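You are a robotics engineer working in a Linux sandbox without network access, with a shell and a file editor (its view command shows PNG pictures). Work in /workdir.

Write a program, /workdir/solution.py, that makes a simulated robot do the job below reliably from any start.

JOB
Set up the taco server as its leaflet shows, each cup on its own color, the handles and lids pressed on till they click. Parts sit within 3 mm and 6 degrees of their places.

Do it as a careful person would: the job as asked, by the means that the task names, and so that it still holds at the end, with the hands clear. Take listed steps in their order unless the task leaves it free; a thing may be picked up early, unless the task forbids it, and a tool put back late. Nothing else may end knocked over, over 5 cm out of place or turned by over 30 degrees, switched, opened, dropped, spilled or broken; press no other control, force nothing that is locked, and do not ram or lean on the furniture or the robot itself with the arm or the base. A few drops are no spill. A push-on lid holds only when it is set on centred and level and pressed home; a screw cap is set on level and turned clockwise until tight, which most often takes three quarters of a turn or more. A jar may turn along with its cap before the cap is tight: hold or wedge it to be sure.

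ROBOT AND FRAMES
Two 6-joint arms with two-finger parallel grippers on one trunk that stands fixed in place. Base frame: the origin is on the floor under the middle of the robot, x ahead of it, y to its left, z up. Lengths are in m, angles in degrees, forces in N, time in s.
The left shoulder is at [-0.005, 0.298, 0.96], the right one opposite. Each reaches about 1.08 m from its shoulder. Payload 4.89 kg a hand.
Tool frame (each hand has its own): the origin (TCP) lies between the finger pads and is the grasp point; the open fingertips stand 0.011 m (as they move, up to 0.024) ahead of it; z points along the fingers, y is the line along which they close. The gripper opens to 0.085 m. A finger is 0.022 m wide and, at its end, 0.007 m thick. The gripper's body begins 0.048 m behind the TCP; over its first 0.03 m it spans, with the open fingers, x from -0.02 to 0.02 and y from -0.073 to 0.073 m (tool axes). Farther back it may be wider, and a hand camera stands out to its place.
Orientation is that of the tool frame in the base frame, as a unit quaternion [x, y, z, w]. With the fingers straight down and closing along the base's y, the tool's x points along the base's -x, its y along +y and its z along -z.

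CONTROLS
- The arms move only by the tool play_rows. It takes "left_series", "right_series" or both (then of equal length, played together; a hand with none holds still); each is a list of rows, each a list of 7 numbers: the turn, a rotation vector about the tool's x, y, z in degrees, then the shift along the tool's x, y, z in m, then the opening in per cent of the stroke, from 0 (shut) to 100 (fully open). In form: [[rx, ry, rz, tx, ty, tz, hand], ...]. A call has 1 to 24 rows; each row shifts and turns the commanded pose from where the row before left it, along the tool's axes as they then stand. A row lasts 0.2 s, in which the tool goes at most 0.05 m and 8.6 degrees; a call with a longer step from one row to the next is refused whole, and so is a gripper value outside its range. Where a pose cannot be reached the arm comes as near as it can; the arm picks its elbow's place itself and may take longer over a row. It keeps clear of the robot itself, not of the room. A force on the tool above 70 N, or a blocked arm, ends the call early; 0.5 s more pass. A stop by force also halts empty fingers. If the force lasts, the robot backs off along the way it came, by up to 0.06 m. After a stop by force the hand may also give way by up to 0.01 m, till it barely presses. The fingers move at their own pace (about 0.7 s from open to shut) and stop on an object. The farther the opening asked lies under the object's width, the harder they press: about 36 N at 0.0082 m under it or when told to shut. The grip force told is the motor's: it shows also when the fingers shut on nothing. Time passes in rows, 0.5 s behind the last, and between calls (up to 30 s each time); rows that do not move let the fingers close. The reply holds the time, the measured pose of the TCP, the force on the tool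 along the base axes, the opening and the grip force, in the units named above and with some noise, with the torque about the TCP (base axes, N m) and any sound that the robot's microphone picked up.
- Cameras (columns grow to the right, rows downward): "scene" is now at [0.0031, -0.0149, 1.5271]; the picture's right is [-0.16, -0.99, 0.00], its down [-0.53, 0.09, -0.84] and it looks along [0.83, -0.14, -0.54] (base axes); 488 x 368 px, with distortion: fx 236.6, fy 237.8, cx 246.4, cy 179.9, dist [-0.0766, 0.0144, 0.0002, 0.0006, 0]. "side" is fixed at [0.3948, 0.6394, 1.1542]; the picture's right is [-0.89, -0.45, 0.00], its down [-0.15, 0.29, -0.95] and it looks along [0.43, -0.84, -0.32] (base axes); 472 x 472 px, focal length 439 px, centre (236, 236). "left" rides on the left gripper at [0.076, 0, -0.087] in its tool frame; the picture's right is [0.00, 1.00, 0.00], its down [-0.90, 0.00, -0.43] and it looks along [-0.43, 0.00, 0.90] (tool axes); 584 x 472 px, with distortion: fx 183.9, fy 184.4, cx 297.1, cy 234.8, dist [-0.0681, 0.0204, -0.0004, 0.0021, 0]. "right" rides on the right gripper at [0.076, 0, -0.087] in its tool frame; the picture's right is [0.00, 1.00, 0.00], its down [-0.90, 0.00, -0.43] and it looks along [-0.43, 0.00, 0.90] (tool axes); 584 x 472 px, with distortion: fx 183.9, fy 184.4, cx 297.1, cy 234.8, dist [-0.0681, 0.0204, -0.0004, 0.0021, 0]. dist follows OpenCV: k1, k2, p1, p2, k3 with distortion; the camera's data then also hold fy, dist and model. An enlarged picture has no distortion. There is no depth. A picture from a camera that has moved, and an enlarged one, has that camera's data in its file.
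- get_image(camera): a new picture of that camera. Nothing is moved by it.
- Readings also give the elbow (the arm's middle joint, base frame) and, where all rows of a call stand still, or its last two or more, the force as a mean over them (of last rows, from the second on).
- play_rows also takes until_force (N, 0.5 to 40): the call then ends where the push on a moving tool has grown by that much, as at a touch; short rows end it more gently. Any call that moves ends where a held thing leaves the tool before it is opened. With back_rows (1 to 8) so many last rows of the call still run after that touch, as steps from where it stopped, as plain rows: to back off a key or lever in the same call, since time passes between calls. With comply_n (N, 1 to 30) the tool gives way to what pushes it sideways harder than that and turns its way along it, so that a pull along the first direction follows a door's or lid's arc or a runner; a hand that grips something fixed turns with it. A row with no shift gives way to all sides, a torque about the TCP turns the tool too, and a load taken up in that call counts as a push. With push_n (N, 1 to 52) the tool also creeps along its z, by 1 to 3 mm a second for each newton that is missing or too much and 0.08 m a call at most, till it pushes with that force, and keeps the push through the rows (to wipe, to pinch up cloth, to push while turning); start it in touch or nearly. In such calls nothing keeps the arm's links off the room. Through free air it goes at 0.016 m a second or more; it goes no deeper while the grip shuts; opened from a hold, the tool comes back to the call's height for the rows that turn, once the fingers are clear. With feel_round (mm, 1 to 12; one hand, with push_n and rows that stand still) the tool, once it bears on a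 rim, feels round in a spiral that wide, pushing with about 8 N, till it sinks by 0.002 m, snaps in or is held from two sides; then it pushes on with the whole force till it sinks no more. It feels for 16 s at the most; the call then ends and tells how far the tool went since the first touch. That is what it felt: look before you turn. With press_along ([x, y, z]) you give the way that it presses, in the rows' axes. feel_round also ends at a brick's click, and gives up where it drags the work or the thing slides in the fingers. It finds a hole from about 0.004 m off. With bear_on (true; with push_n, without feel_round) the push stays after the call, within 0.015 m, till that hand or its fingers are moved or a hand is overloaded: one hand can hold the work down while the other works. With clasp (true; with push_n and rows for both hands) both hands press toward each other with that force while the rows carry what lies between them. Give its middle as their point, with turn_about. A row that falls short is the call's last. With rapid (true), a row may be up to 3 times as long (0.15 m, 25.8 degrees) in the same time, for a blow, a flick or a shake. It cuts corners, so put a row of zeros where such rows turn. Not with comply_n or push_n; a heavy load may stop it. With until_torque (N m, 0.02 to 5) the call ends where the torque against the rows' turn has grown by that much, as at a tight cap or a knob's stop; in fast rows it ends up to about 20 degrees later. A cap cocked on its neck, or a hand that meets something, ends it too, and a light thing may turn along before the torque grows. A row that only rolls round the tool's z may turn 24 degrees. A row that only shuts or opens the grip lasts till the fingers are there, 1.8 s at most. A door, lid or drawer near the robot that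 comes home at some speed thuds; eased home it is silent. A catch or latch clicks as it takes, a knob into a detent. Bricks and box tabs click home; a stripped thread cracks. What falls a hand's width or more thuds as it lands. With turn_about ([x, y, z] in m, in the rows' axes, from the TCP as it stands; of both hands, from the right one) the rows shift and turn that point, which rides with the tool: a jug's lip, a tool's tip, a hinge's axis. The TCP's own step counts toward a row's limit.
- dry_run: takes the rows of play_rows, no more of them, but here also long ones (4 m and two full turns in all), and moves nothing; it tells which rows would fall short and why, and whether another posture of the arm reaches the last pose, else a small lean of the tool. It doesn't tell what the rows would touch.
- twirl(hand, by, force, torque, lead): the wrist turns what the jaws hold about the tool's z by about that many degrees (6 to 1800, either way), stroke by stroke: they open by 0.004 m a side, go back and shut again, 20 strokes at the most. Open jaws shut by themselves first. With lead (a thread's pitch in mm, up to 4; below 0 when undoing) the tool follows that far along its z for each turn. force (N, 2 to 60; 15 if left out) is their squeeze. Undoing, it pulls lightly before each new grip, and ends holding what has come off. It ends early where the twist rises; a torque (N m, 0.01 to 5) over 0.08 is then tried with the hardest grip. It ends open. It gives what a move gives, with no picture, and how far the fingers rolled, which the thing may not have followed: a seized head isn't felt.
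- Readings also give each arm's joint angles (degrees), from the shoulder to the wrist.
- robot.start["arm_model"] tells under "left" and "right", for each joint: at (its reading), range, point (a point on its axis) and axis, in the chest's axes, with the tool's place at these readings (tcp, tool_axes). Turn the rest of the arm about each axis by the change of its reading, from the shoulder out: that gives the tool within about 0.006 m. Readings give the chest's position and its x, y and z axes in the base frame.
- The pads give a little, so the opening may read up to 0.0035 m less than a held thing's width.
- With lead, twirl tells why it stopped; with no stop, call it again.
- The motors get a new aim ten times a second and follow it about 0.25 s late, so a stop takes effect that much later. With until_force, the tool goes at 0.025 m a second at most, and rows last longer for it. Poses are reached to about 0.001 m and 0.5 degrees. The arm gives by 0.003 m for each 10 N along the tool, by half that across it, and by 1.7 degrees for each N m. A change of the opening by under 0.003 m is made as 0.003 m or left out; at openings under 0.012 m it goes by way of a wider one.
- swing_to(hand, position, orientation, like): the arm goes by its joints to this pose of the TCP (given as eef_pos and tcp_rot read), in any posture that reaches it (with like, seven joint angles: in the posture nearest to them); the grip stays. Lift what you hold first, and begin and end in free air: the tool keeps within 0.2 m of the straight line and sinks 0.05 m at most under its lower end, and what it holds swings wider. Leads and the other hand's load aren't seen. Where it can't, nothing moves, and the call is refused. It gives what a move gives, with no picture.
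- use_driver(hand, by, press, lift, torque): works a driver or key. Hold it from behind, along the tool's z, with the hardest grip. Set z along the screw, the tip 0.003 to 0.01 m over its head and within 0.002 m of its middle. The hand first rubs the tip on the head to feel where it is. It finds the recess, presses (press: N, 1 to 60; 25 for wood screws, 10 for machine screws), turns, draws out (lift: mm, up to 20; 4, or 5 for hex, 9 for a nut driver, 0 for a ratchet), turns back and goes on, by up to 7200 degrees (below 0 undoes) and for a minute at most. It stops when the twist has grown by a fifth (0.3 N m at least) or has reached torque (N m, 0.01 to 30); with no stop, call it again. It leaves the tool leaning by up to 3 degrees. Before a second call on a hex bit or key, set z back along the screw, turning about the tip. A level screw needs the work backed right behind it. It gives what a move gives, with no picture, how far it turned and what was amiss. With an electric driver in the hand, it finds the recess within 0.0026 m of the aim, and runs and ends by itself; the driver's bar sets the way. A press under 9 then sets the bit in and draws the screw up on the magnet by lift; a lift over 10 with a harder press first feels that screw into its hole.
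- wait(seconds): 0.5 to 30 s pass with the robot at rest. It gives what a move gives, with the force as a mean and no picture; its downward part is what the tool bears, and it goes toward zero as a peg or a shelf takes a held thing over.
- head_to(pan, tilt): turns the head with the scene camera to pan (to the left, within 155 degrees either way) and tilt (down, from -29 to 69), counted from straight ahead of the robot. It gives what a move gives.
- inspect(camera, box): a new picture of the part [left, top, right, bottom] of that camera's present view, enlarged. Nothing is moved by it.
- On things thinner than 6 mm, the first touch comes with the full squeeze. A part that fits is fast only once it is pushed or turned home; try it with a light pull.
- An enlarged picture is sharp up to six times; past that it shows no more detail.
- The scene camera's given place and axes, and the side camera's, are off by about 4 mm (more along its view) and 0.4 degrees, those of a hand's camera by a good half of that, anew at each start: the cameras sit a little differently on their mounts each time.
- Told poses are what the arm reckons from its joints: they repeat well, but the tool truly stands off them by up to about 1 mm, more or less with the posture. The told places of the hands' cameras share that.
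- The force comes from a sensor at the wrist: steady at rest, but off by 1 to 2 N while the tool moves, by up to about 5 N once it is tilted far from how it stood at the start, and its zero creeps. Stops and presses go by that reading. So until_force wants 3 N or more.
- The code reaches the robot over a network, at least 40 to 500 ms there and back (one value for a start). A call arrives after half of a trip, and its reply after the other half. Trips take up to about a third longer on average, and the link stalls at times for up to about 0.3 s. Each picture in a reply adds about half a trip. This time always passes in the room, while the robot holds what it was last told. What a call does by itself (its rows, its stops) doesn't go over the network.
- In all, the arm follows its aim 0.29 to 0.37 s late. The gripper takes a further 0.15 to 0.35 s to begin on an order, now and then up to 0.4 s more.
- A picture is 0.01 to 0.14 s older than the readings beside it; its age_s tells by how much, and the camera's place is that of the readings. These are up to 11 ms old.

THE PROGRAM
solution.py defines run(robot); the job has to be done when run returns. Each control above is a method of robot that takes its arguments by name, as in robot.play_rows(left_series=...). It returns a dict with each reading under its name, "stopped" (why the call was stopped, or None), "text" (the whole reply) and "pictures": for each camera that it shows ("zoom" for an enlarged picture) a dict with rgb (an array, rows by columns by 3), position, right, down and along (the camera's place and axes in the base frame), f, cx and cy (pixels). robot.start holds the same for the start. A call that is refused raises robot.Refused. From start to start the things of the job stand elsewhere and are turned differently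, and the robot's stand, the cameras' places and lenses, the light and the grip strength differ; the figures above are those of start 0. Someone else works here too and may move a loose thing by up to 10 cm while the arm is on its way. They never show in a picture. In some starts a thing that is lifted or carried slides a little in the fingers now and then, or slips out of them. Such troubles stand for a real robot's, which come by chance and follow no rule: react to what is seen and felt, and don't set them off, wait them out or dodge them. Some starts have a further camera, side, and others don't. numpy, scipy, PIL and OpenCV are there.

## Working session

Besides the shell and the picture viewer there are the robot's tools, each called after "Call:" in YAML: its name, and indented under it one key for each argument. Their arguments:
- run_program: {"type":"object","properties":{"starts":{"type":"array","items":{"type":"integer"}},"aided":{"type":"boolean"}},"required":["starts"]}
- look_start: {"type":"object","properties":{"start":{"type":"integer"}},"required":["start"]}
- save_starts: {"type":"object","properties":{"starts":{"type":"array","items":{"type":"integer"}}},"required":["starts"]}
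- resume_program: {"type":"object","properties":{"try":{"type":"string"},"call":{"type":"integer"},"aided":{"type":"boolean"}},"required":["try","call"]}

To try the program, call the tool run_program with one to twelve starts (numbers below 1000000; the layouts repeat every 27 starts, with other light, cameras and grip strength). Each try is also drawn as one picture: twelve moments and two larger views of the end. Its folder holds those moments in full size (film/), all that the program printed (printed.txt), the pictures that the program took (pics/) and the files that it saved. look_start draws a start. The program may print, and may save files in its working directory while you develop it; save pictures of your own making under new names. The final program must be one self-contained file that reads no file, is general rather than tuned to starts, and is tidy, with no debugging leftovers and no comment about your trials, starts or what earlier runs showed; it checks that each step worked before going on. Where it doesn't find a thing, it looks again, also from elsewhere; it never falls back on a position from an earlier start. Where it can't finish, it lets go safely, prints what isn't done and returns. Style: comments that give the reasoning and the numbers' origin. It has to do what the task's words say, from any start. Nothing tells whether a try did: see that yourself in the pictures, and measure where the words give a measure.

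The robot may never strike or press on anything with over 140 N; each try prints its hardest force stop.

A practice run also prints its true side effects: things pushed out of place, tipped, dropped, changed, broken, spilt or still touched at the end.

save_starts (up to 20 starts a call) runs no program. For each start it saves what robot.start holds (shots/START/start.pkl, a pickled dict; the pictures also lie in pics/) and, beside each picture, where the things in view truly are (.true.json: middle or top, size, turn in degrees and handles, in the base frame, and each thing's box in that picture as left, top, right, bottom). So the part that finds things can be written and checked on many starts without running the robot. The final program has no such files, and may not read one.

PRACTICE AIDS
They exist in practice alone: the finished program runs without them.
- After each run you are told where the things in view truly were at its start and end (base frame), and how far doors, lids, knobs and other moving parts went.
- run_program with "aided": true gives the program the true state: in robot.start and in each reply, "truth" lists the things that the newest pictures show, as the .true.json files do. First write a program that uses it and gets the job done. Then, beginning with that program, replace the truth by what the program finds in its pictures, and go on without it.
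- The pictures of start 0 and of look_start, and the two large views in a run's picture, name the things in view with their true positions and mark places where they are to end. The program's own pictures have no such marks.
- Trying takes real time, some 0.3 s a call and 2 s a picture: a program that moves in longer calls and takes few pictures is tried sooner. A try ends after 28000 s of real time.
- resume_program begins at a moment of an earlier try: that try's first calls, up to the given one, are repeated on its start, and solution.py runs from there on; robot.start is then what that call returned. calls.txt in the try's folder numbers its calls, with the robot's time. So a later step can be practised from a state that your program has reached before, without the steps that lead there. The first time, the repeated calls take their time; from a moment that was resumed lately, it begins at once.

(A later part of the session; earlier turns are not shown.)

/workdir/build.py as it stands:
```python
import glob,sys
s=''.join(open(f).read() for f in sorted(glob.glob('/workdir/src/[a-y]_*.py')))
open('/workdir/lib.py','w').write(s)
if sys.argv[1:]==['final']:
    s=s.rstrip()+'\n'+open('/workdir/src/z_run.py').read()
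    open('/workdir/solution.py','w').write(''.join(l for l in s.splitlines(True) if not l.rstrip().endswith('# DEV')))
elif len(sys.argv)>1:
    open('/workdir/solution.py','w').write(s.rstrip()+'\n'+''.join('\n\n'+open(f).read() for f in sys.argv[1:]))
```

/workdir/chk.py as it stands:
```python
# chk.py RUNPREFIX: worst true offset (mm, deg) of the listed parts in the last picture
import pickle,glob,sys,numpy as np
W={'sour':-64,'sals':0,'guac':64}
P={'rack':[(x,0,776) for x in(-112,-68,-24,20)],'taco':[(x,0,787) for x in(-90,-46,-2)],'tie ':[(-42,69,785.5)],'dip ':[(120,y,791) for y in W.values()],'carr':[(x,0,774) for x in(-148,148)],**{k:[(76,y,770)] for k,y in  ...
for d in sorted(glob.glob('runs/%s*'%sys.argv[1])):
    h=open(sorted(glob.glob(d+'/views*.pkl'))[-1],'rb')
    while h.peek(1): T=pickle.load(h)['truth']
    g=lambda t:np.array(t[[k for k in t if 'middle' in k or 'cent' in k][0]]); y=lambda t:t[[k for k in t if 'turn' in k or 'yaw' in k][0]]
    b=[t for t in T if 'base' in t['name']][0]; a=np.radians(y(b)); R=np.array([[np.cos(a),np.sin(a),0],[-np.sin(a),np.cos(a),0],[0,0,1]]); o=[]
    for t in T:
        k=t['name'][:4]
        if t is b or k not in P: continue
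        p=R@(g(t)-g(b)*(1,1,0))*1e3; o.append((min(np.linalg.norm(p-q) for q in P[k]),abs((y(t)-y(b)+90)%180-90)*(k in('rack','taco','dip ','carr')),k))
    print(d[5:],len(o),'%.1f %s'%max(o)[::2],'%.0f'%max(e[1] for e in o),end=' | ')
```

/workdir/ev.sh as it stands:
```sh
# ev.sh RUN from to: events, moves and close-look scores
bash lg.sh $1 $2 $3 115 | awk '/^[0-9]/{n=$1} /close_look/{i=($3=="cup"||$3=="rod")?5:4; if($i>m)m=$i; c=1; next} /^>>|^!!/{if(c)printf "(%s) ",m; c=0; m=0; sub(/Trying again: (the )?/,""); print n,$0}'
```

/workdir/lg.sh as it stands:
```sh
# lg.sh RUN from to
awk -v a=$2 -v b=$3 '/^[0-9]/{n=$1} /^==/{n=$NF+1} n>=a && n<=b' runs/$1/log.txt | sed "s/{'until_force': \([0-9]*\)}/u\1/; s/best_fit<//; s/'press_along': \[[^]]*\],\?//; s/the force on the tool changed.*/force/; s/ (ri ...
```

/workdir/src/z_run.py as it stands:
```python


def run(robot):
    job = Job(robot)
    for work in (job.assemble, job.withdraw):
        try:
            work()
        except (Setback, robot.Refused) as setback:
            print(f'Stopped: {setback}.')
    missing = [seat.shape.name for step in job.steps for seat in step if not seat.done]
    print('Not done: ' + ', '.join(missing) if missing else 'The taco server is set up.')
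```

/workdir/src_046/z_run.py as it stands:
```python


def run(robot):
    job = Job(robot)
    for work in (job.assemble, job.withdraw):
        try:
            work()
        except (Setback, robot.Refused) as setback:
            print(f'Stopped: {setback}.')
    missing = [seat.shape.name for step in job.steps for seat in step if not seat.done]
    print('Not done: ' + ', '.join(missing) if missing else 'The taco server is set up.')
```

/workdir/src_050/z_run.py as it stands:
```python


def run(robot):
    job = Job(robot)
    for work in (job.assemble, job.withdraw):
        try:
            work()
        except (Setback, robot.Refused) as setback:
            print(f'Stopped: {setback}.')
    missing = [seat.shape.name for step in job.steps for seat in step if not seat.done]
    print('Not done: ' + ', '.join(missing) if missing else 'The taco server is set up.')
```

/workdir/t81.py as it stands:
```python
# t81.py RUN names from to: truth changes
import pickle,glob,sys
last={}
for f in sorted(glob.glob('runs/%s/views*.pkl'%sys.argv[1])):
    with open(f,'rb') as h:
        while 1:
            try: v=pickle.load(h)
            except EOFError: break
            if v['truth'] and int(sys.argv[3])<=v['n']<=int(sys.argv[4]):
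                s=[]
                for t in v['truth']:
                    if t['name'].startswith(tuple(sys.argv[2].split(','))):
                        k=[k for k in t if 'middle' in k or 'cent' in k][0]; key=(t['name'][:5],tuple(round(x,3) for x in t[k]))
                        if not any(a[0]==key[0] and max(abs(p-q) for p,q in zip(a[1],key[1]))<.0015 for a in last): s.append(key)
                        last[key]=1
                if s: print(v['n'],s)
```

Call:
run_program:
  starts: [199,200,209,211,213,215]
  aided: true

```text
start 199: the program ran to its end; ended at 887 s after 457 calls; force stops 0; side effects: none; picture: runs/055_start199/film.png
truly, at the start (base frame, m): taco server base middle [0.741, -0.339, 0.75], turned -94.0 degrees; rack divider middle [0.7, 0.038, 0.77], turned -84.0 degrees; rack divider middle [0.703, 0.002, 0.77], turned -84.0 degrees; rack divider middle [0.707, -0.034, 0.77], turned -84.0 degrees; rack divider middle [0.711, -0.07, 0.77], turned -84.0 degrees; taco shell middle [0.896, -0.003, 0.775], turned -76.0 degrees; taco shell middle [0.91, -0.055, 0.775], turned -76.0 degrees; taco shell middle [0.923, -0.107, 0.775], turned -76.0 degrees; tie rod middle [0.912, -0.332, 0.766], turned 175.0 degrees; guacamole cup middle [0.635, -0.581, 0.759], turned 63.0 degrees; dip spoon middle [0.947, -0.396, 0.79], turned -95.0 degrees; salsa cup middle [0.744, -0.57, 0.759], turned -35.0 degrees; dip spoon middle [0.944, -0.43, 0.79], turned -95.0 degrees; sour cream cup middle [0.715, -0.746, 0.759], turned -90.0 degrees; dip spoon middle [0.941, -0.465, 0.79], turned -95.0 degrees; carrying handle middle [0.961, -0.221, 0.771], turned -5.0 degrees
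truly, at the end (base frame, m): taco server base middle [0.741, -0.339, 0.75], turned -94.0 degrees; rack divider middle [0.739, -0.358, 0.776], turned -94.0 degrees; rack divider middle [0.743, -0.315, 0.776], turned -94.0 degrees; rack divider middle [0.746, -0.271, 0.776], turned -94.0 degrees; rack divider middle [0.75, -0.227, 0.776], turned -94.0 degrees; taco shell middle [0.748, -0.249, 0.787], turned -94.0 degrees; taco shell middle [0.741, -0.338, 0.787], turned -95.0 degrees; taco shell middle [0.745, -0.293, 0.787], turned -94.0 degrees; tie rod middle [0.813, -0.302, 0.785], turned -4.0 degrees; guacamole cup middle [0.799, -0.419, 0.77], turned 116.0 degrees; dip spoon middle [0.668, -0.453, 0.791], turned -94.0 degrees; salsa cup middle [0.736, -0.414, 0.77], turned -27.0 degrees; dip spoon middle [0.732, -0.458, 0.791], turned -94.0 degrees; sour cream cup middle [0.671, -0.409, 0.77], turned -54.0 degrees; dip spoon middle [0.796, -0.463, 0.791], turned -94.0 degrees; carrying handle middle [0.752, -0.191, 0.774], turned -94.0 degrees
457 ALL DONE |

start 200: the program ran to its end; ended at 1076 s after 503 calls; force stops 0; side effects: none; picture: runs/055_start200/film.png
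truly, at the start (base frame, m): taco server base middle [0.763, -0.368, 0.75], turned -86.0 degrees; rack divider middle [0.723, -0.042, 0.77], turned -104.0 degrees; rack divider middle [0.715, -0.077, 0.77], turned -104.0 degrees; rack divider middle [0.706, -0.112, 0.77], turned -104.0 degrees; rack divider middle [0.697, -0.147, 0.77], turned -104.0 degrees; taco shell middle [0.973, 0.008, 0.767], turned -175.0 degrees; taco shell middle [0.881, -0.096, 0.775], turned -82.0 degrees; taco shell middle [0.889, -0.149, 0.775], turned -82.0 degrees; tie rod middle [0.908, -0.39, 0.766], turned -180.0 degrees; guacamole cup middle [0.787, -0.593, 0.759], turned -88.0 degrees; dip spoon middle [0.948, -0.45, 0.79], turned -90.0 degrees; salsa cup middle [0.96, -0.593, 0.759], turned -7.0 degrees; dip spoon middle [0.948, -0.485, 0.79], turned -90.0 degrees; sour cream cup middle [1.068, -0.669, 0.759], turned 134.0 degrees; dip spoon middle [0.948, -0.52, 0.79], turned -90.0 degrees; carrying handle middle [0.976, -0.232, 0.747], turned 30.0 degrees
truly, at the end (base frame, m): taco server base middle [0.757, -0.37, 0.75], turned -87.0 degrees; rack divider middle [0.758, -0.389, 0.776], turned -87.0 degrees; rack divider middle [0.756, -0.345, 0.776], turned -87.0 degrees; rack divider middle [0.753, -0.301, 0.776], turned -87.0 degrees; rack divider middle [0.751, -0.258, 0.776], turned -87.0 degrees; taco shell middle [0.754, -0.324, 0.787], turned 94.0 degrees; taco shell middle [0.753, -0.279, 0.787], turned -86.0 degrees; taco shell middle [0.758, -0.367, 0.787], turned -87.0 degrees; tie rod middle [0.824, -0.324, 0.785], turned -177.0 degrees; guacamole cup middle [0.826, -0.442, 0.77], turned -95.0 degrees; dip spoon middle [0.828, -0.486, 0.791], turned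 -87.0 degrees; salsa cup middle [0.763, -0.445, 0.77], turned 1.0 degrees; dip spoon middle [0.765, -0.489, 0.791], turned -86.0 degrees; sour cream cup middle [0.698, -0.449, 0.77], turned 149.0 degrees; dip spoon middle [0.701, -0.493, 0.791], turned -87.0 degrees; carrying handle middle [0.766, -0.517, 0.774], turned -87.0 degrees
503 ALL DONE |

start 209: the program ran to its end; ended at 894 s after 458 calls; force stops 0; side effects: none; picture: runs/055_start209/film.png
truly, at the start (base frame, m): taco server base middle [0.717, -0.319, 0.75], turned 82.0 degrees; rack divider middle [0.701, 0.034, 0.77], turned -97.0 degrees; rack divider middle [0.696, -0.002, 0.77], turned -97.0 degrees; rack divider middle [0.691, -0.038, 0.77], turned -97.0 degrees; rack divider middle [0.687, -0.073, 0.77], turned -97.0 degrees; taco shell middle [0.881, 0.047, 0.775], turned -71.0 degrees; taco shell middle [0.898, -0.005, 0.775], turned -71.0 degrees; taco shell middle [0.915, -0.056, 0.775], turned -71.0 degrees; tie rod middle [0.884, -0.329, 0.766], turned 177.0 degrees; guacamole cup middle [0.736, -0.562, 0.759], turned 179.0 degrees; dip spoon middle [0.921, -0.391, 0.79], turned -93.0 degrees; salsa cup middle [0.835, -0.693, 0.759], turned -19.0 degrees; dip spoon middle [0.92, -0.426, 0.79], turned -93.0 degrees; sour cream cup middle [0.84, -0.55, 0.759], turned 29.0 degrees; dip spoon middle [0.918, -0.461, 0.79], turned -93.0 degrees; carrying handle middle [0.929, -0.216, 0.771], turned -3.0 degrees
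truly, at the end (base frame, m): taco server base middle [0.716, -0.32, 0.75], turned 82.0 degrees; rack divider middle [0.7, -0.431, 0.776], turned 82.0 degrees; rack divider middle [0.706, -0.387, 0.776], turned 82.0 degrees; rack divider middle [0.712, -0.344, 0.776], turned 82.0 degrees; rack divider middle [0.719, -0.3, 0.776], turned 82.0 degrees; taco shell middle [0.715, -0.323, 0.787], turned -98.0 degrees; taco shell middle [0.703, -0.409, 0.787], turned -98.0 degrees; taco shell middle [0.709, -0.365, 0.787], turned -98.0 degrees; tie rod middle [0.642, -0.352, 0.785], turned -8.0 degrees; guacamole cup middle [0.664, -0.235, 0.77], turned -132.0 degrees; dip spoon middle [0.796, -0.21, 0.791], turned 82.0 degrees; salsa cup middle [0.727, -0.245, 0.77], turned 15.0 degrees; dip spoon middle [0.733, -0.201, 0.791], turned 82.0 degrees; sour cream cup middle [0.79, -0.254, 0.77], turned 55.0 degrees; dip spoon middle [0.669, -0.192, 0.791], turned 82.0 degrees; carrying handle middle [0.695, -0.466, 0.774], turned -98.0 degrees
458 ALL DONE |

start 211: the program ran to its end; ended at 1166 s after 555 calls; force stops 0; side effects: none; picture: runs/055_start211/film.png
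truly, at the start (base frame, m): taco server base middle [0.746, -0.31, 0.75], turned -91.0 degrees; rack divider middle [0.725, 0.002, 0.77], turned -90.0 degrees; rack divider middle [0.725, -0.034, 0.77], turned -90.0 degrees; rack divider middle [0.726, -0.07, 0.77], turned -90.0 degrees; rack divider middle [0.726, -0.106, 0.77], turned -90.0 degrees; taco shell middle [0.784, 0.056, 0.767], turned 92.0 degrees; taco shell middle [0.892, -0.055, 0.775], turned -90.0 degrees; taco shell middle [0.892, -0.109, 0.775], turned -90.0 degrees; tie rod middle [0.908, -0.34, 0.766], turned -180.0 degrees; guacamole cup middle [0.687, -0.632, 0.759], turned -132.0 degrees; dip spoon middle [0.948, -0.4, 0.79], turned -90.0 degrees; salsa cup middle [0.831, -0.558, 0.759], turned -86.0 degrees; dip spoon middle [0.948, -0.435, 0.79], turned -90.0 degrees; sour cream cup middle [0.696, -0.541, 0.759], turned 94.0 degrees; dip spoon middle [0.948, -0.47, 0.79], turned -90.0 degrees; carrying handle middle [0.959, -0.535, 0.747], turned -112.0 degrees
truly, at the end (base frame, m): taco server base middle [0.745, -0.311, 0.75], turned -91.0 degrees; rack divider middle [0.745, -0.331, 0.776], turned -91.0 degrees; rack divider middle [0.745, -0.287, 0.776], turned -91.0 degrees; rack divider middle [0.746, -0.243, 0.776], turned -91.0 degrees; rack divider middle [0.746, -0.199, 0.776], turned -91.0 degrees; taco shell middle [0.744, -0.265, 0.787], turned 89.0 degrees; taco shell middle [0.745, -0.221, 0.787], turned -91.0 degrees; taco shell middle [0.745, -0.308, 0.787], turned -91.0 degrees; tie rod middle [0.814, -0.27, 0.785], turned 179.0 degrees; guacamole cup middle [0.809, -0.387, 0.77], turned -143.0 degrees; dip spoon middle [0.808, -0.432, 0.791], turned -91.0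 degrees; salsa cup middle [0.745, -0.387, 0.77], turned -80.0 degrees; dip spoon middle [0.743, -0.431, 0.791], turned -90.0 degrees; sour cream cup middle [0.681, -0.386, 0.77], turned 112.0 degrees; dip spoon middle [0.68, -0.431, 0.791], turned -91.0 degrees; carrying handle middle [0.743, -0.459, 0.774], turned -91.0 degrees
149 handle did not come along. | 183 handle did not come along. | 555 ALL DONE |

start 213: the program ran to its end; ended at 844 s after 459 calls; force stops 0; side effects: none; picture: runs/055_start213/film.png
truly, at the start (base frame, m): taco server base middle [0.737, -0.325, 0.75], turned -87.0 degrees; rack divider middle [0.72, -0.006, 0.77], turned -90.0 degrees; rack divider middle [0.72, -0.042, 0.77], turned -90.0 degrees; rack divider middle [0.72, -0.078, 0.77], turned -90.0 degrees; rack divider middle [0.72, -0.114, 0.77], turned -90.0 degrees; taco shell middle [0.767, 0.057, 0.767], turned -98.0 degrees; taco shell middle [0.905, -0.053, 0.775], turned -95.0 degrees; taco shell middle [0.9, -0.107, 0.775], turned -95.0 degrees; tie rod middle [0.896, -0.332, 0.766], turned -179.0 degrees; guacamole cup middle [0.76, -0.557, 0.759], turned -177.0 degrees; dip spoon middle [0.937, -0.391, 0.79], turned -89.0 degrees; salsa cup middle [1.037, -0.605, 0.759], turned 161.0 degrees; dip spoon middle [0.938, -0.426, 0.79], turned -89.0 degrees; sour cream cup middle [0.951, -0.607, 0.759], turned -173.0 degrees; dip spoon middle [0.938, -0.461, 0.79], turned -89.0 degrees; carrying handle middle [1.027, -0.155, 0.747], turned 171.0 degrees
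truly, at the end (base frame, m): taco server base middle [0.737, -0.325, 0.75], turned -87.0 degrees; rack divider middle [0.738, -0.345, 0.776], turned -87.0 degrees; rack divider middle [0.736, -0.301, 0.776], turned -87.0 degrees; rack divider middle [0.734, -0.257, 0.776], turned -87.0 degrees; rack divider middle [0.732, -0.214, 0.776], turned -88.0 degrees; taco shell middle [0.734, -0.279, 0.787], turned -87.0 degrees; taco shell middle [0.733, -0.235, 0.787], turned -87.0 degrees; taco shell middle [0.738, -0.322, 0.787], turned -87.0 degrees; tie rod middle [0.804, -0.28, 0.785], turned -177.0 degrees; guacamole cup middle [0.805, -0.398, 0.77], turned 162.0 degrees; dip spoon middle [0.679, -0.448, 0.791], turned -88.0 degrees; salsa cup middle [0.741, -0.401, 0.77], turned 160.0 degrees; dip spoon middle [0.807, -0.443, 0.791], turned -87.0 degrees; sour cream cup middle [0.676, -0.404, 0.77], turned -161.0 degrees; dip spoon middle [0.742, -0.446, 0.791], turned -88.0 degrees; carrying handle middle [0.731, -0.178, 0.774], turned 93.0 degrees
459 ALL DONE |

start 215: the program ran to its end; ended at 927 s after 478 calls; force stops 0; side effects: none; picture: runs/055_start215/film.png
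truly, at the start (base frame, m): taco server base middle [0.755, -0.284, 0.75], turned -86.0 degrees; rack divider middle [0.707, 0.067, 0.77], turned -91.0 degrees; rack divider middle [0.706, 0.031, 0.77], turned -91.0 degrees; rack divider middle [0.706, -0.005, 0.77], turned -91.0 degrees; rack divider middle [0.705, -0.041, 0.77], turned -91.0 degrees; taco shell middle [0.907, 0.08, 0.775], turned -91.0 degrees; taco shell middle [0.895, 0.024, 0.775], turned -91.0 degrees; taco shell middle [0.904, -0.028, 0.775], turned -91.0 degrees; tie rod middle [0.903, -0.273, 0.766], turned -179.0 degrees; guacamole cup middle [0.642, -0.54, 0.759], turned -104.0 degrees; dip spoon middle [0.944, -0.333, 0.79], turned -89.0 degrees; salsa cup middle [0.941, -0.504, 0.759], turned 68.0 degrees; dip spoon middle [0.945, -0.368, 0.79], turned -89.0 degrees; sour cream cup middle [0.73, -0.509, 0.759], turned -73.0 degrees; dip spoon middle [0.945, -0.403, 0.79], turned -89.0 degrees; carrying handle middle [0.942, -0.158, 0.771], turned 1.0 degrees
truly, at the end (base frame, m): taco server base middle [0.754, -0.286, 0.75], turned -87.0 degrees; rack divider middle [0.755, -0.306, 0.776], turned -87.0 degrees; rack divider middle [0.752, -0.262, 0.776], turned -87.0 degrees; rack divider middle [0.75, -0.218, 0.776], turned -87.0 degrees; rack divider middle [0.747, -0.174, 0.776], turned -87.0 degrees; taco shell middle [0.754, -0.284, 0.787], turned -86.0 degrees; taco shell middle [0.749, -0.195, 0.787], turned -86.0 degrees; taco shell middle [0.752, -0.24, 0.787], turned -87.0 degrees; tie rod middle [0.82, -0.24, 0.785], turned -177.0 degrees; guacamole cup middle [0.822, -0.358, 0.77], turned -115.0 degrees; dip spoon middle [0.697, -0.41, 0.791], turned -87.0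 degrees; salsa cup middle [0.759, -0.362, 0.77], turned 77.0 degrees; dip spoon middle [0.76, -0.405, 0.791], turned -87.0 degrees; sour cream cup middle [0.695, -0.366, 0.77], turned -68.0 degrees; dip spoon middle [0.825, -0.402, 0.791], turned -86.0 degrees; carrying handle middle [0.745, -0.138, 0.774], turned -87.0 degrees
193 handle does not sit right. | 478 ALL DONE |
```

```bash
cd /workdir; python3 chk.py 055; echo; bash lg.sh 055_start215 176 194 | cut -c1-150; python3 t81.py 055_start215 "taco se" 0 500;  python3 t81.py 055_start200 "taco se" 0 500; bash ev.sh 055_start200 135 270 | cut -c1-130
```

```text
055_start199 15 1.6 sour 1 | 055_start200 15 2.2 sals 1 | 055_start209 15 1.2 taco 0 | 055_start211 15 1.8 taco 1 | 055_start213 15 1.9 carr 1 | 055_start215 15 1.3 carr 1 | 
176 r 7 10.0 [.6474, -.6463, .8049] F [.3, .1, -.1] w .0851 .1 
>> handle tilt 95 at [ .66 -.66 .746] seat(r w74 t51>43 c82) 0s
 misfit handle [-0. -0. 0.] .0
177 r 11 10.0 [.6259, -.6256, .7896] F [.1, .7, .6] w .0851 .0 
 fit handle look .75 [60] [ .3 -.7 .2 -0. 0. 0. ]
 fit handle look .75 [60] [ .2 -.8 .3 -.4 .3 0. ]
179 r 4 10.0 [.6259, -.6255, .7897] F [-.1, .3, .9] w .0851 .0 
180 r 4 10.0 u10 [.6541, -.6532, .7581] F [-.2, .4, 1.0] w .0851 .0 
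181 r 1 74.8 [.654, -.6531, .7583] F [-.8, .6, 1.9] w .0741 25.3 
182 r 5 74.8 [.6542, -.653, .7829] F [-.7, .4, .0] w .0741 26.2 
183 r 24 74.8 [.7642, -.4187, .8331] F [.2, -1.0, -.7] w .0741 25.8 
184 r 4 74.8 [.7645, -.4183, .8035] F [.1, -.6, .1] w .0741 26.2 
 fit base views_on_base .87 [20] [ .1 -.4 .1 -0. 0. -0. ]
 fit base views_on_base .88 [20] [ .1 -.3 .1 -0. 0. -.1]
 fit base align<views_on_base .70 [192] [-.3 .1 -0. 0. 0. -0. ]
 fit handle sight .74 [38, 0] [ .2 -0. -.1 -0. .1 0. ]
 fit handle sight .81 [38, 0] [ .5 -0. -2.7 0. .4 0. ]
187 r 2 74.8 [.7633, -.4184, .7967] F [.1, -.8, -.1] w .0741 26.2 
188 r 7 74.8 u6 [.7631, -.4181, .7911] F [.0, -.7, .0] w .0741 25.6 stopped in row 5: force
189 r 5 74.8 {'push_n': 14, 'feel_round': 3} [.7611, -.4217, .7783] F [3.9, -6.9, 8.4] w .0741 25.8 [-.75, -.29, 6.51]
 to go -1.5
190 r 1 9.4 [.7611, -.4217, .7783] F [.0, -.9, .0] w .0768 .0 
191 r 7 9.4 [.759, -.3856, .8113] F [.1, -1.3, -.2] w .0768 .1 
 fit base views_on_base .52 [44] [ 1.1 -1.9 .1 -0. -0. 0. ]
 fit base views_on_base .84 [45] [ 2.3 -1.7 -0. -0. 0. -.4]
 fit base align<views_on_base .65 [157] [-.6 .7 .5 0. 0. -0. ]
 fit handle is_home .17 [48, 0] [-.6 .7 -.1 0. -.1 -.1]
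 fit handle is_home .54 [48, 0] [-2. 1.7 -.9 -.5 -.3 2.1]
 misfit handle [ 1.5 -.5 -2.1] 1.8
 misfit handle [ 1.5 -.5 -2.1] 1.8
!! Trying again: the handle does not sit right.
194 r 21 9.4 [.7931, -.507, .9112] F [.2, 1.3, .6] w .0768 .0 
5 [('taco ', (0.755, -0.284, 0.75))]
192 [('taco ', (0.754, -0.286, 0.75))]
5 [('taco ', (0.763, -0.368, 0.75))]
190 [('taco ', (0.757, -0.37, 0.75))]
141 >> handle tilt 0 at [ .948 -.375 .772] seat(r w10 t0>0 c3) 0s
163 >> handle tilt 94 at [ .976 -.233 .747] table(r w10 t15>15 c61) 7s
174 >> handle tilt 94 at [ .659 -.759 .747] seat(r w74 t51>43 c80) 0s
198 >> white cup tilt 0 at [ 1.069 -.669 .76 ] seat(r w54 t33>33 c54) 1s
213 >> red cup tilt 0 at [ .96 -.593 .759] seat(r w54 t11>11 c4) 1s
228 >> green cup tilt 0 at [ .786 -.593 .759] seat(r w54 t0>0 c1) 1s
246 >> lid tilt 0 at [ .893 -.757 .751] seat(r w18 t11>11 c4) 2s
268 >> lid tilt 0 at [ .776 -.69 .751] seat(r w18 t0>0 c0) 1s
```

```bash
cd /workdir && python3 build.py final && cmp solution.py final_052.py; wc solution.py; ls; ls runs | tail -5
```

```text
  2725  16812 134155 solution.py
E4.pkl
bench.py
bench.sh
bench_a0.pkl
bench_a1.pkl
bench_b0.pkl
bench_b1.pkl
bench_c0.pkl
bench_c1.pkl
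bench_d0.pkl
bench_d1.pkl
bench_e0.pkl
bench_e1.pkl
bench_x0.pkl
build.py
cam.py
chk.py
data.py
dev_close.py
dev_collect.py
dev_drop.py
dev_dry.py
dev_inject.py
dev_job.py
dev_log.py
dev_res.py
dev_shell.py
dev_short.py
dev_survey.py
dry.py
dry.sh
dry_fail.pkl
e1.py
e50.py
e51.py
e52.py
e53.py
e54.py
e55.py
e56.py
e60.py
e61.py
e62.py
e63.py
e64.py
e65.py
e66.py
e67.py
e68.py
e69.py
e70.py
e71.py
e72.py
e73.py
e74.py
e75.py
e76.py
e77.py
e78.py
e79.py
e80.py
e81.py
e82.py
e83.py
e84.py
e85.py
e86.py
e87.py
e88.py
e89.py
e90.py
e91.py
e92.py
ed.py
ev.sh
exlib.py
final_042.py
final_050.py
final_052.py
fix.txt
lay.py
lg.sh
lib.py
lib_old.py
log.txt
mock.py
mont.py
o.txt
o1.txt
o2.txt
pics
rec.py
res.sh
resume.pkl
runs
shots
show.py
slides.py
solution.py
src
src_046
src_050
start0
t1.py
t10.py
t11.py
t12.py
t13.py
t13.sh
t14.py
t15.py
t16.py
t17.py
t18.py
t19.py
t2.py
t20.py
t21.py
t22.py
t23.py
t24.py
t25.py
t25.sh
t26.py
t27.py
t28.py
t29.py
t3.py
t30.py
t31.py
t32.py
t33.py
t34.py
t35.py
t36.py
t37.py
t38.py
t39.py
t4.py
t40.py
t41.py
t42.py
t43.py
t44.py
t45.py
t46.py
t47.py
t48.py
t49.py
t5.py
t50.py
t51.py
t52.py
t53.py
t54.py
t55.py
t56.py
t57.py
t58.py
t59.py
t6.py
t60.py
t61.py
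t62.py
t63.py
t64.py
t65.py
t66.py
t67.py
t68.py
t69.py
t7.py
t70.py
t71.py
t72.py
t73.py
t74.py
t75.py
t76.py
t77.py
t78.py
t79.py
t8.py
t80.py
t81.py
t82.py
t83.py
t84.py
t85.py
t86.py
t87.py
t88.py
t89.py
t9.py
t90.py
t91.py
t92.py
t93.py
t94.py
t95.py
t96.py
tr.py
viz.py
wide.pkl
zoom.py
055_start200
055_start209
055_start211
055_start213
055_start215
```

```bash
cd /workdir && wc src/*.py && cat src/j_hand.py
```

```text
   143    537   4031 src/a_head.py
   404   2424  18109 src/b_shapes.py
   282   1812  14235 src/c_vision.py
   231   1528  12378 src/d_search.py
   286   1799  13975 src/e_arm.py
   288   1865  15624 src/f_room.py
   234   1343  11826 src/g_survey.py
   380   2766  20628 src/h_grips.py
    60    427   3161 src/i_seats.py
   195   1265  10110 src/j_hand.py
   213   1021   9853 src/k_job.py
    11     48    389 src/z_run.py
  2727  16835 134319 total
# --------------------------------------------------------------------------
# Taking, placing and pressing one part
# --------------------------------------------------------------------------

class Handling:
    """One arm at work on one part."""

    TOUCH, GENTLE = 6, 3.5  # newtons; the force sensor errs by up to 2 N

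    def __init__(self, survey, arm, part):
        self.survey, self.room, self.arm, self.part = survey, survey.room, arm, part
        self.origin = part.pose  # where the part was taken

    def look(self, twins=(np.eye(4),)):
        """Measure the resting part from where the hand is now."""
        part = self.part
        view = self.arm.camera.view(part.surround(0.015))
        lean = 3 if part.shape in (HANDLE, SPOON, SHELL) else 0
        fits = [best_fit(part.shape, part.pose @ twin, [view], (3 * MM, 3 * MM, 0, lean, lean, 3),
                         (1 * MM, 1 * MM, 0.4 * MM, 0.3, 0.3, 0.5), self.room.screens(but=part))
                for twin in twins]
        fit = max(fits, key=lambda fit: fit.score)
        if fit.score > 0.3:
            part.pose = fit.pose
        elif not part.astray:  # else it has just been seen from all sides
            self.survey.miss(part)
            raise Lost(f'the {part.shape.name} is not where it was')

    def hover(self):
        self.room.travel(self.arm, self.room.lookout(self.arm, self.part.middle, 0.22))

    def look_from_the_side(self):
        """Tell which end of a divider has the hole: from above it does not show."""
        arm, part = self.arm, self.part
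        across = swing(part.pose, X)
        across *= np.sign(across @ (part.middle - arm.root))
        self.room.travel(arm, self.room.lookout(arm, part.middle, 0.2, unit(0.8 * across - Z)))
        self.look(part.shape.twins)

    def take(self, grip):
        arm, part, room = self.arm, self.part, self.room
        arm.opening = min(grip.width + 16 * MM, STROKE)
        room.travel(arm, part.pose @ grip.pose @ shift(-STAND_OFF * Z))
        self.look()
        tool, planner = part.pose @ grip.pose, Planner(room, part)
        opening, cost = planner.opening(tool, grip.width)
        if not np.isfinite(cost + planner.strain(arm, tool, LIFT * Z)):
            raise Setback(f'the {part.shape.name} needs another grip')
        arm.opening = opening
        arm.move(tool @ shift(-STAND_OFF * Z), settle=3)
        if arm.move(tool, until_force=10):
            arm.move(tool @ shift(-STAND_OFF * Z))
            raise Lost(f'the fingers met something on their way to the {part.shape.name}')
        arm.held, arm.hold, arm.held_width = part, inv(arm.pose) @ part.pose, grip.width
        if part.shape.brittle:
            square_on = abs(grip.pose[0, 1]) > 0.98 and not part.astray
            arm.pinch_lightly(grip.width, (0.3 if square_on else 1.5) * MM)
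        else:
            arm.jaws(max(grip.width - part.shape.squeeze, 0))
        # The pads give by up to 3.5 mm.
        if not arm.is_holding or abs(arm.width - grip.width) > 3.5 * MM:
            self.let_go()
            part.astray = True
            raise Setback(f'the jaws missed the {part.shape.name}')
        self.origin = part.pose
        if arm.nudge(LIFT * Z, 8 * MM) or not arm.is_holding:
            raise Setback(f'the {part.shape.name} did not come along')

    def sight(self, mouth, lead):
        """Measure the base round a point on it, and how the part sits in the hand."""
        arm, part, room = self.arm, self.part, self.room
        part.pose = arm.pose @ arm.hold
        views = self.survey.views_on_base(arm, np.vstack(
            [part.surround(0.01), mouth + lattice((-0.08, 0.08), (-0.08, 0.08), (0, 0.04))]))
        pads = arm.pose @ shift((tip_ahead(arm.width) - 6 * MM) * Z)
        # A part slides and turns in the plane of the pads; only a round bar can also roll in them.
        roll = 2 if part.shape is HANDLE else 0
        fit = best_fit(part.shape, part.pose, views, (5 * MM, 0.7 * MM, 9 * MM, roll, 6, roll),
                       (0.6 * MM, 0.6 * MM, 0.6 * MM, 0.2, 0.5, 0.2), room.screens(but=part),
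                       pads, lead)
        if fit.score < 0.25 or not arm.is_holding:
            raise Setback(f'the {part.shape.name} is not seen in the hand')
        part.pose, arm.hold = fit.pose, inv(arm.pose) @ fit.pose

    def sink(self, tool, inward, near_enough):
        """Go along inward to a tool pose, feeling for the way. Gives what is left to go."""
        arm, brittle = self.arm, self.part.shape.brittle
        gentle = brittle or inward[2] > -0.5  # a level push of 6 N slides the base
        arm.move(shift((not brittle) * 0.5 * MM * inward) @ tool, 3 * MM,
                 until_force=self.GENTLE if gentle else self.TOUCH)
        if place_of(tool - arm.pose) @ inward > near_enough and arm.is_holding and not gentle:
            arm.push(inward, 14, feel_round=3)
        return place_of(tool - arm.pose) @ inward

    def insert(self, seat, goal):
        """Bring the held part to its goal in the seat, by sight first and then by touch."""
        arm, base = self.arm, self.room.base
        goal, way = inv(base.pose) @ goal, seat.depth - seat.short

        def tool(out):
            return base.pose @ shift(out * seat.outward) @ goal @ inv(arm.hold)

        self.room.travel(arm, tool(way + HOVER))
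        # Each new try aims to another side, by about the play of the parts in their holes.
        asides = iter(np.r_[[0 * Z], circle(0 * Z, 1.1 * MM, 5, seat.outward)[1:]])
        for lead in (0.12, 0.03, 0.03, 0, 0, 0):  # at first it most likely sits as it was taken
            self.sight(carry(base.pose, place_of(seat.pose) * (1, 1, 0)), lead)
            off = six_of(inv(arm.pose) @ tool(way + HOVER))
            if norm(off[:3]) < 5 * MM and norm(off[3:]) < 4:
                aside = shift(swing(base.pose, next(asides)))
                arm.move(aside @ tool(way + 5 * MM))
                left = self.sink(aside @ tool(0), -swing(base.pose, seat.outward),
                                 3 * MM if seat.snap else 1.5 * MM)
                print('   to go %.1f' % (left * 1e3), file=LOG)  # DEV
                if left < max(2.5 * MM, seat.snap):
                    return
            arm.move(tool(way + HOVER))
        raise Setback(f'the {self.part.shape.name} does not go into its place')

    def lay_down(self, goal):
        """Set the held part on the table, or back into its holder."""
        tool = goal @ inv(self.arm.hold)
        self.room.travel(self.arm, shift(LIFT * Z) @ tool)
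        self.sink(tool, -Z, 4 * MM)

    def let_go(self, gap=0.0):
        """Open as wide as there is room for, and back off. The part settles by the gap under it."""
        arm, part = self.arm, self.part
        part.pose = shift(-gap * Z) @ arm.pose @ arm.hold
        opening, _ = Planner(self.room, part).opening(arm.pose, arm.held_width)
        arm.jaws(max(opening or 12 * MM, arm.width + 3 * MM))
        arm.held = None
        arm.move(arm.pose @ shift(-STAND_OFF * Z), 0.01)

    def empty(self):
        """Free the hand after a setback. Put back or fallen, the part has to be looked at anew."""
        arm = self.arm
        arm.follow([], 4)  # jaws that lost their part take a moment to shut
        if arm.is_holding:
            try:
                self.lay_down(self.origin)
            except Setback:
                arm.nudge((self.room.height - arm.pose[2, 3]) * Z, 5 * MM, until_force=self.GENTLE)
        else:  # the hand runs on for up to three rows after a loss
            back = place_of(self.origin - arm.pose @ arm.hold) * (1, 1, 0)
            self.part.trail = unit(back) * min(norm(back), 3 * ROW_SHIFT)
        self.let_go()
        self.part.astray = True

    def push_aside(self, grip, goal):
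        """Push the part toward a goal with the shut fingertips, as far as it goes easily."""
        arm, part = self.arm, self.part
        tool = part.pose @ grip.pose
        arm.opening, part.astray = 0.0, True
        self.room.travel(arm, tool @ shift(-STAND_OFF * Z))
        arm.move(tool, 5 * MM, until_force=self.GENTLE)
        arm.nudge(place_of(goal - part.pose), 4 * MM, until_force=self.GENTLE)
        part.pose = shift(place_of(arm.pose - tool) * (1, 1, 0)) @ part.pose
        arm.move(arm.pose @ shift(-STAND_OFF * Z))

    def poise(self, tip, yaws):
        """Bring the shut fingertips to a point, pointing down and turned by one of the yaws."""
        arm, room = self.arm, self.room
        turns = turn(Z, heading(swing(room.base.pose, X)) + np.array(yaws))
        tools = shift(tip + tip_ahead(0) * Z) @ turns @ DOWN
        _, roll, strain = arm.posture(tools)
        arm.opening = 0.0
        costs = np.where(room.allows(arm, tools), strain + abs(roll), np.inf)
        room.travel(arm, tools[np.argmin(costs)])

    def press(self, forces):
        """Press on the part's top with shut fingers, ever harder. Tells whether it clicked."""
        arm, part, rig = self.arm, self.part, self.room.rig
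        rig.clicked = False
        self.poise(carry(part.pose, part.shape.bounds[1] * Z) + 8 * MM * Z, (0, 90, 180, 270))
        arm.nudge(-20 * MM * Z, 3 * MM, until_force=self.TOUCH)
        for force in forces:
            if not rig.clicked:
                arm.push(-Z, force, 1.6)
        arm.nudge(0.07 * Z)  # up to 25 mm of this only take the strain off the arm
        return rig.clicked

    def shove(self, seat):
        """Push the tie rod home by its knob."""
        arm, base = self.arm, self.room.base
        behind = np.array([ROD_KNOB * MM + PAD_HALF_WIDTH, 0, -7 * MM])
        outward = swing(base.pose, seat.outward)
        end = carry(base.pose @ seat.pose, behind)
        way = place_of(self.part.pose - base.pose @ seat.pose) @ outward + 8 * MM
        self.poise(end + way * outward, (0, 180))
        arm.nudge(-(way + 3 * MM) * outward, 3 * MM, until_force=self.GENTLE)
        left = max((place_of(arm.pose) - end) @ outward, 0)
        self.part.pose = shift(left * outward) @ base.pose @ seat.pose
        arm.nudge(5 * MM * outward)
        arm.nudge(STAND_OFF * Z)
```

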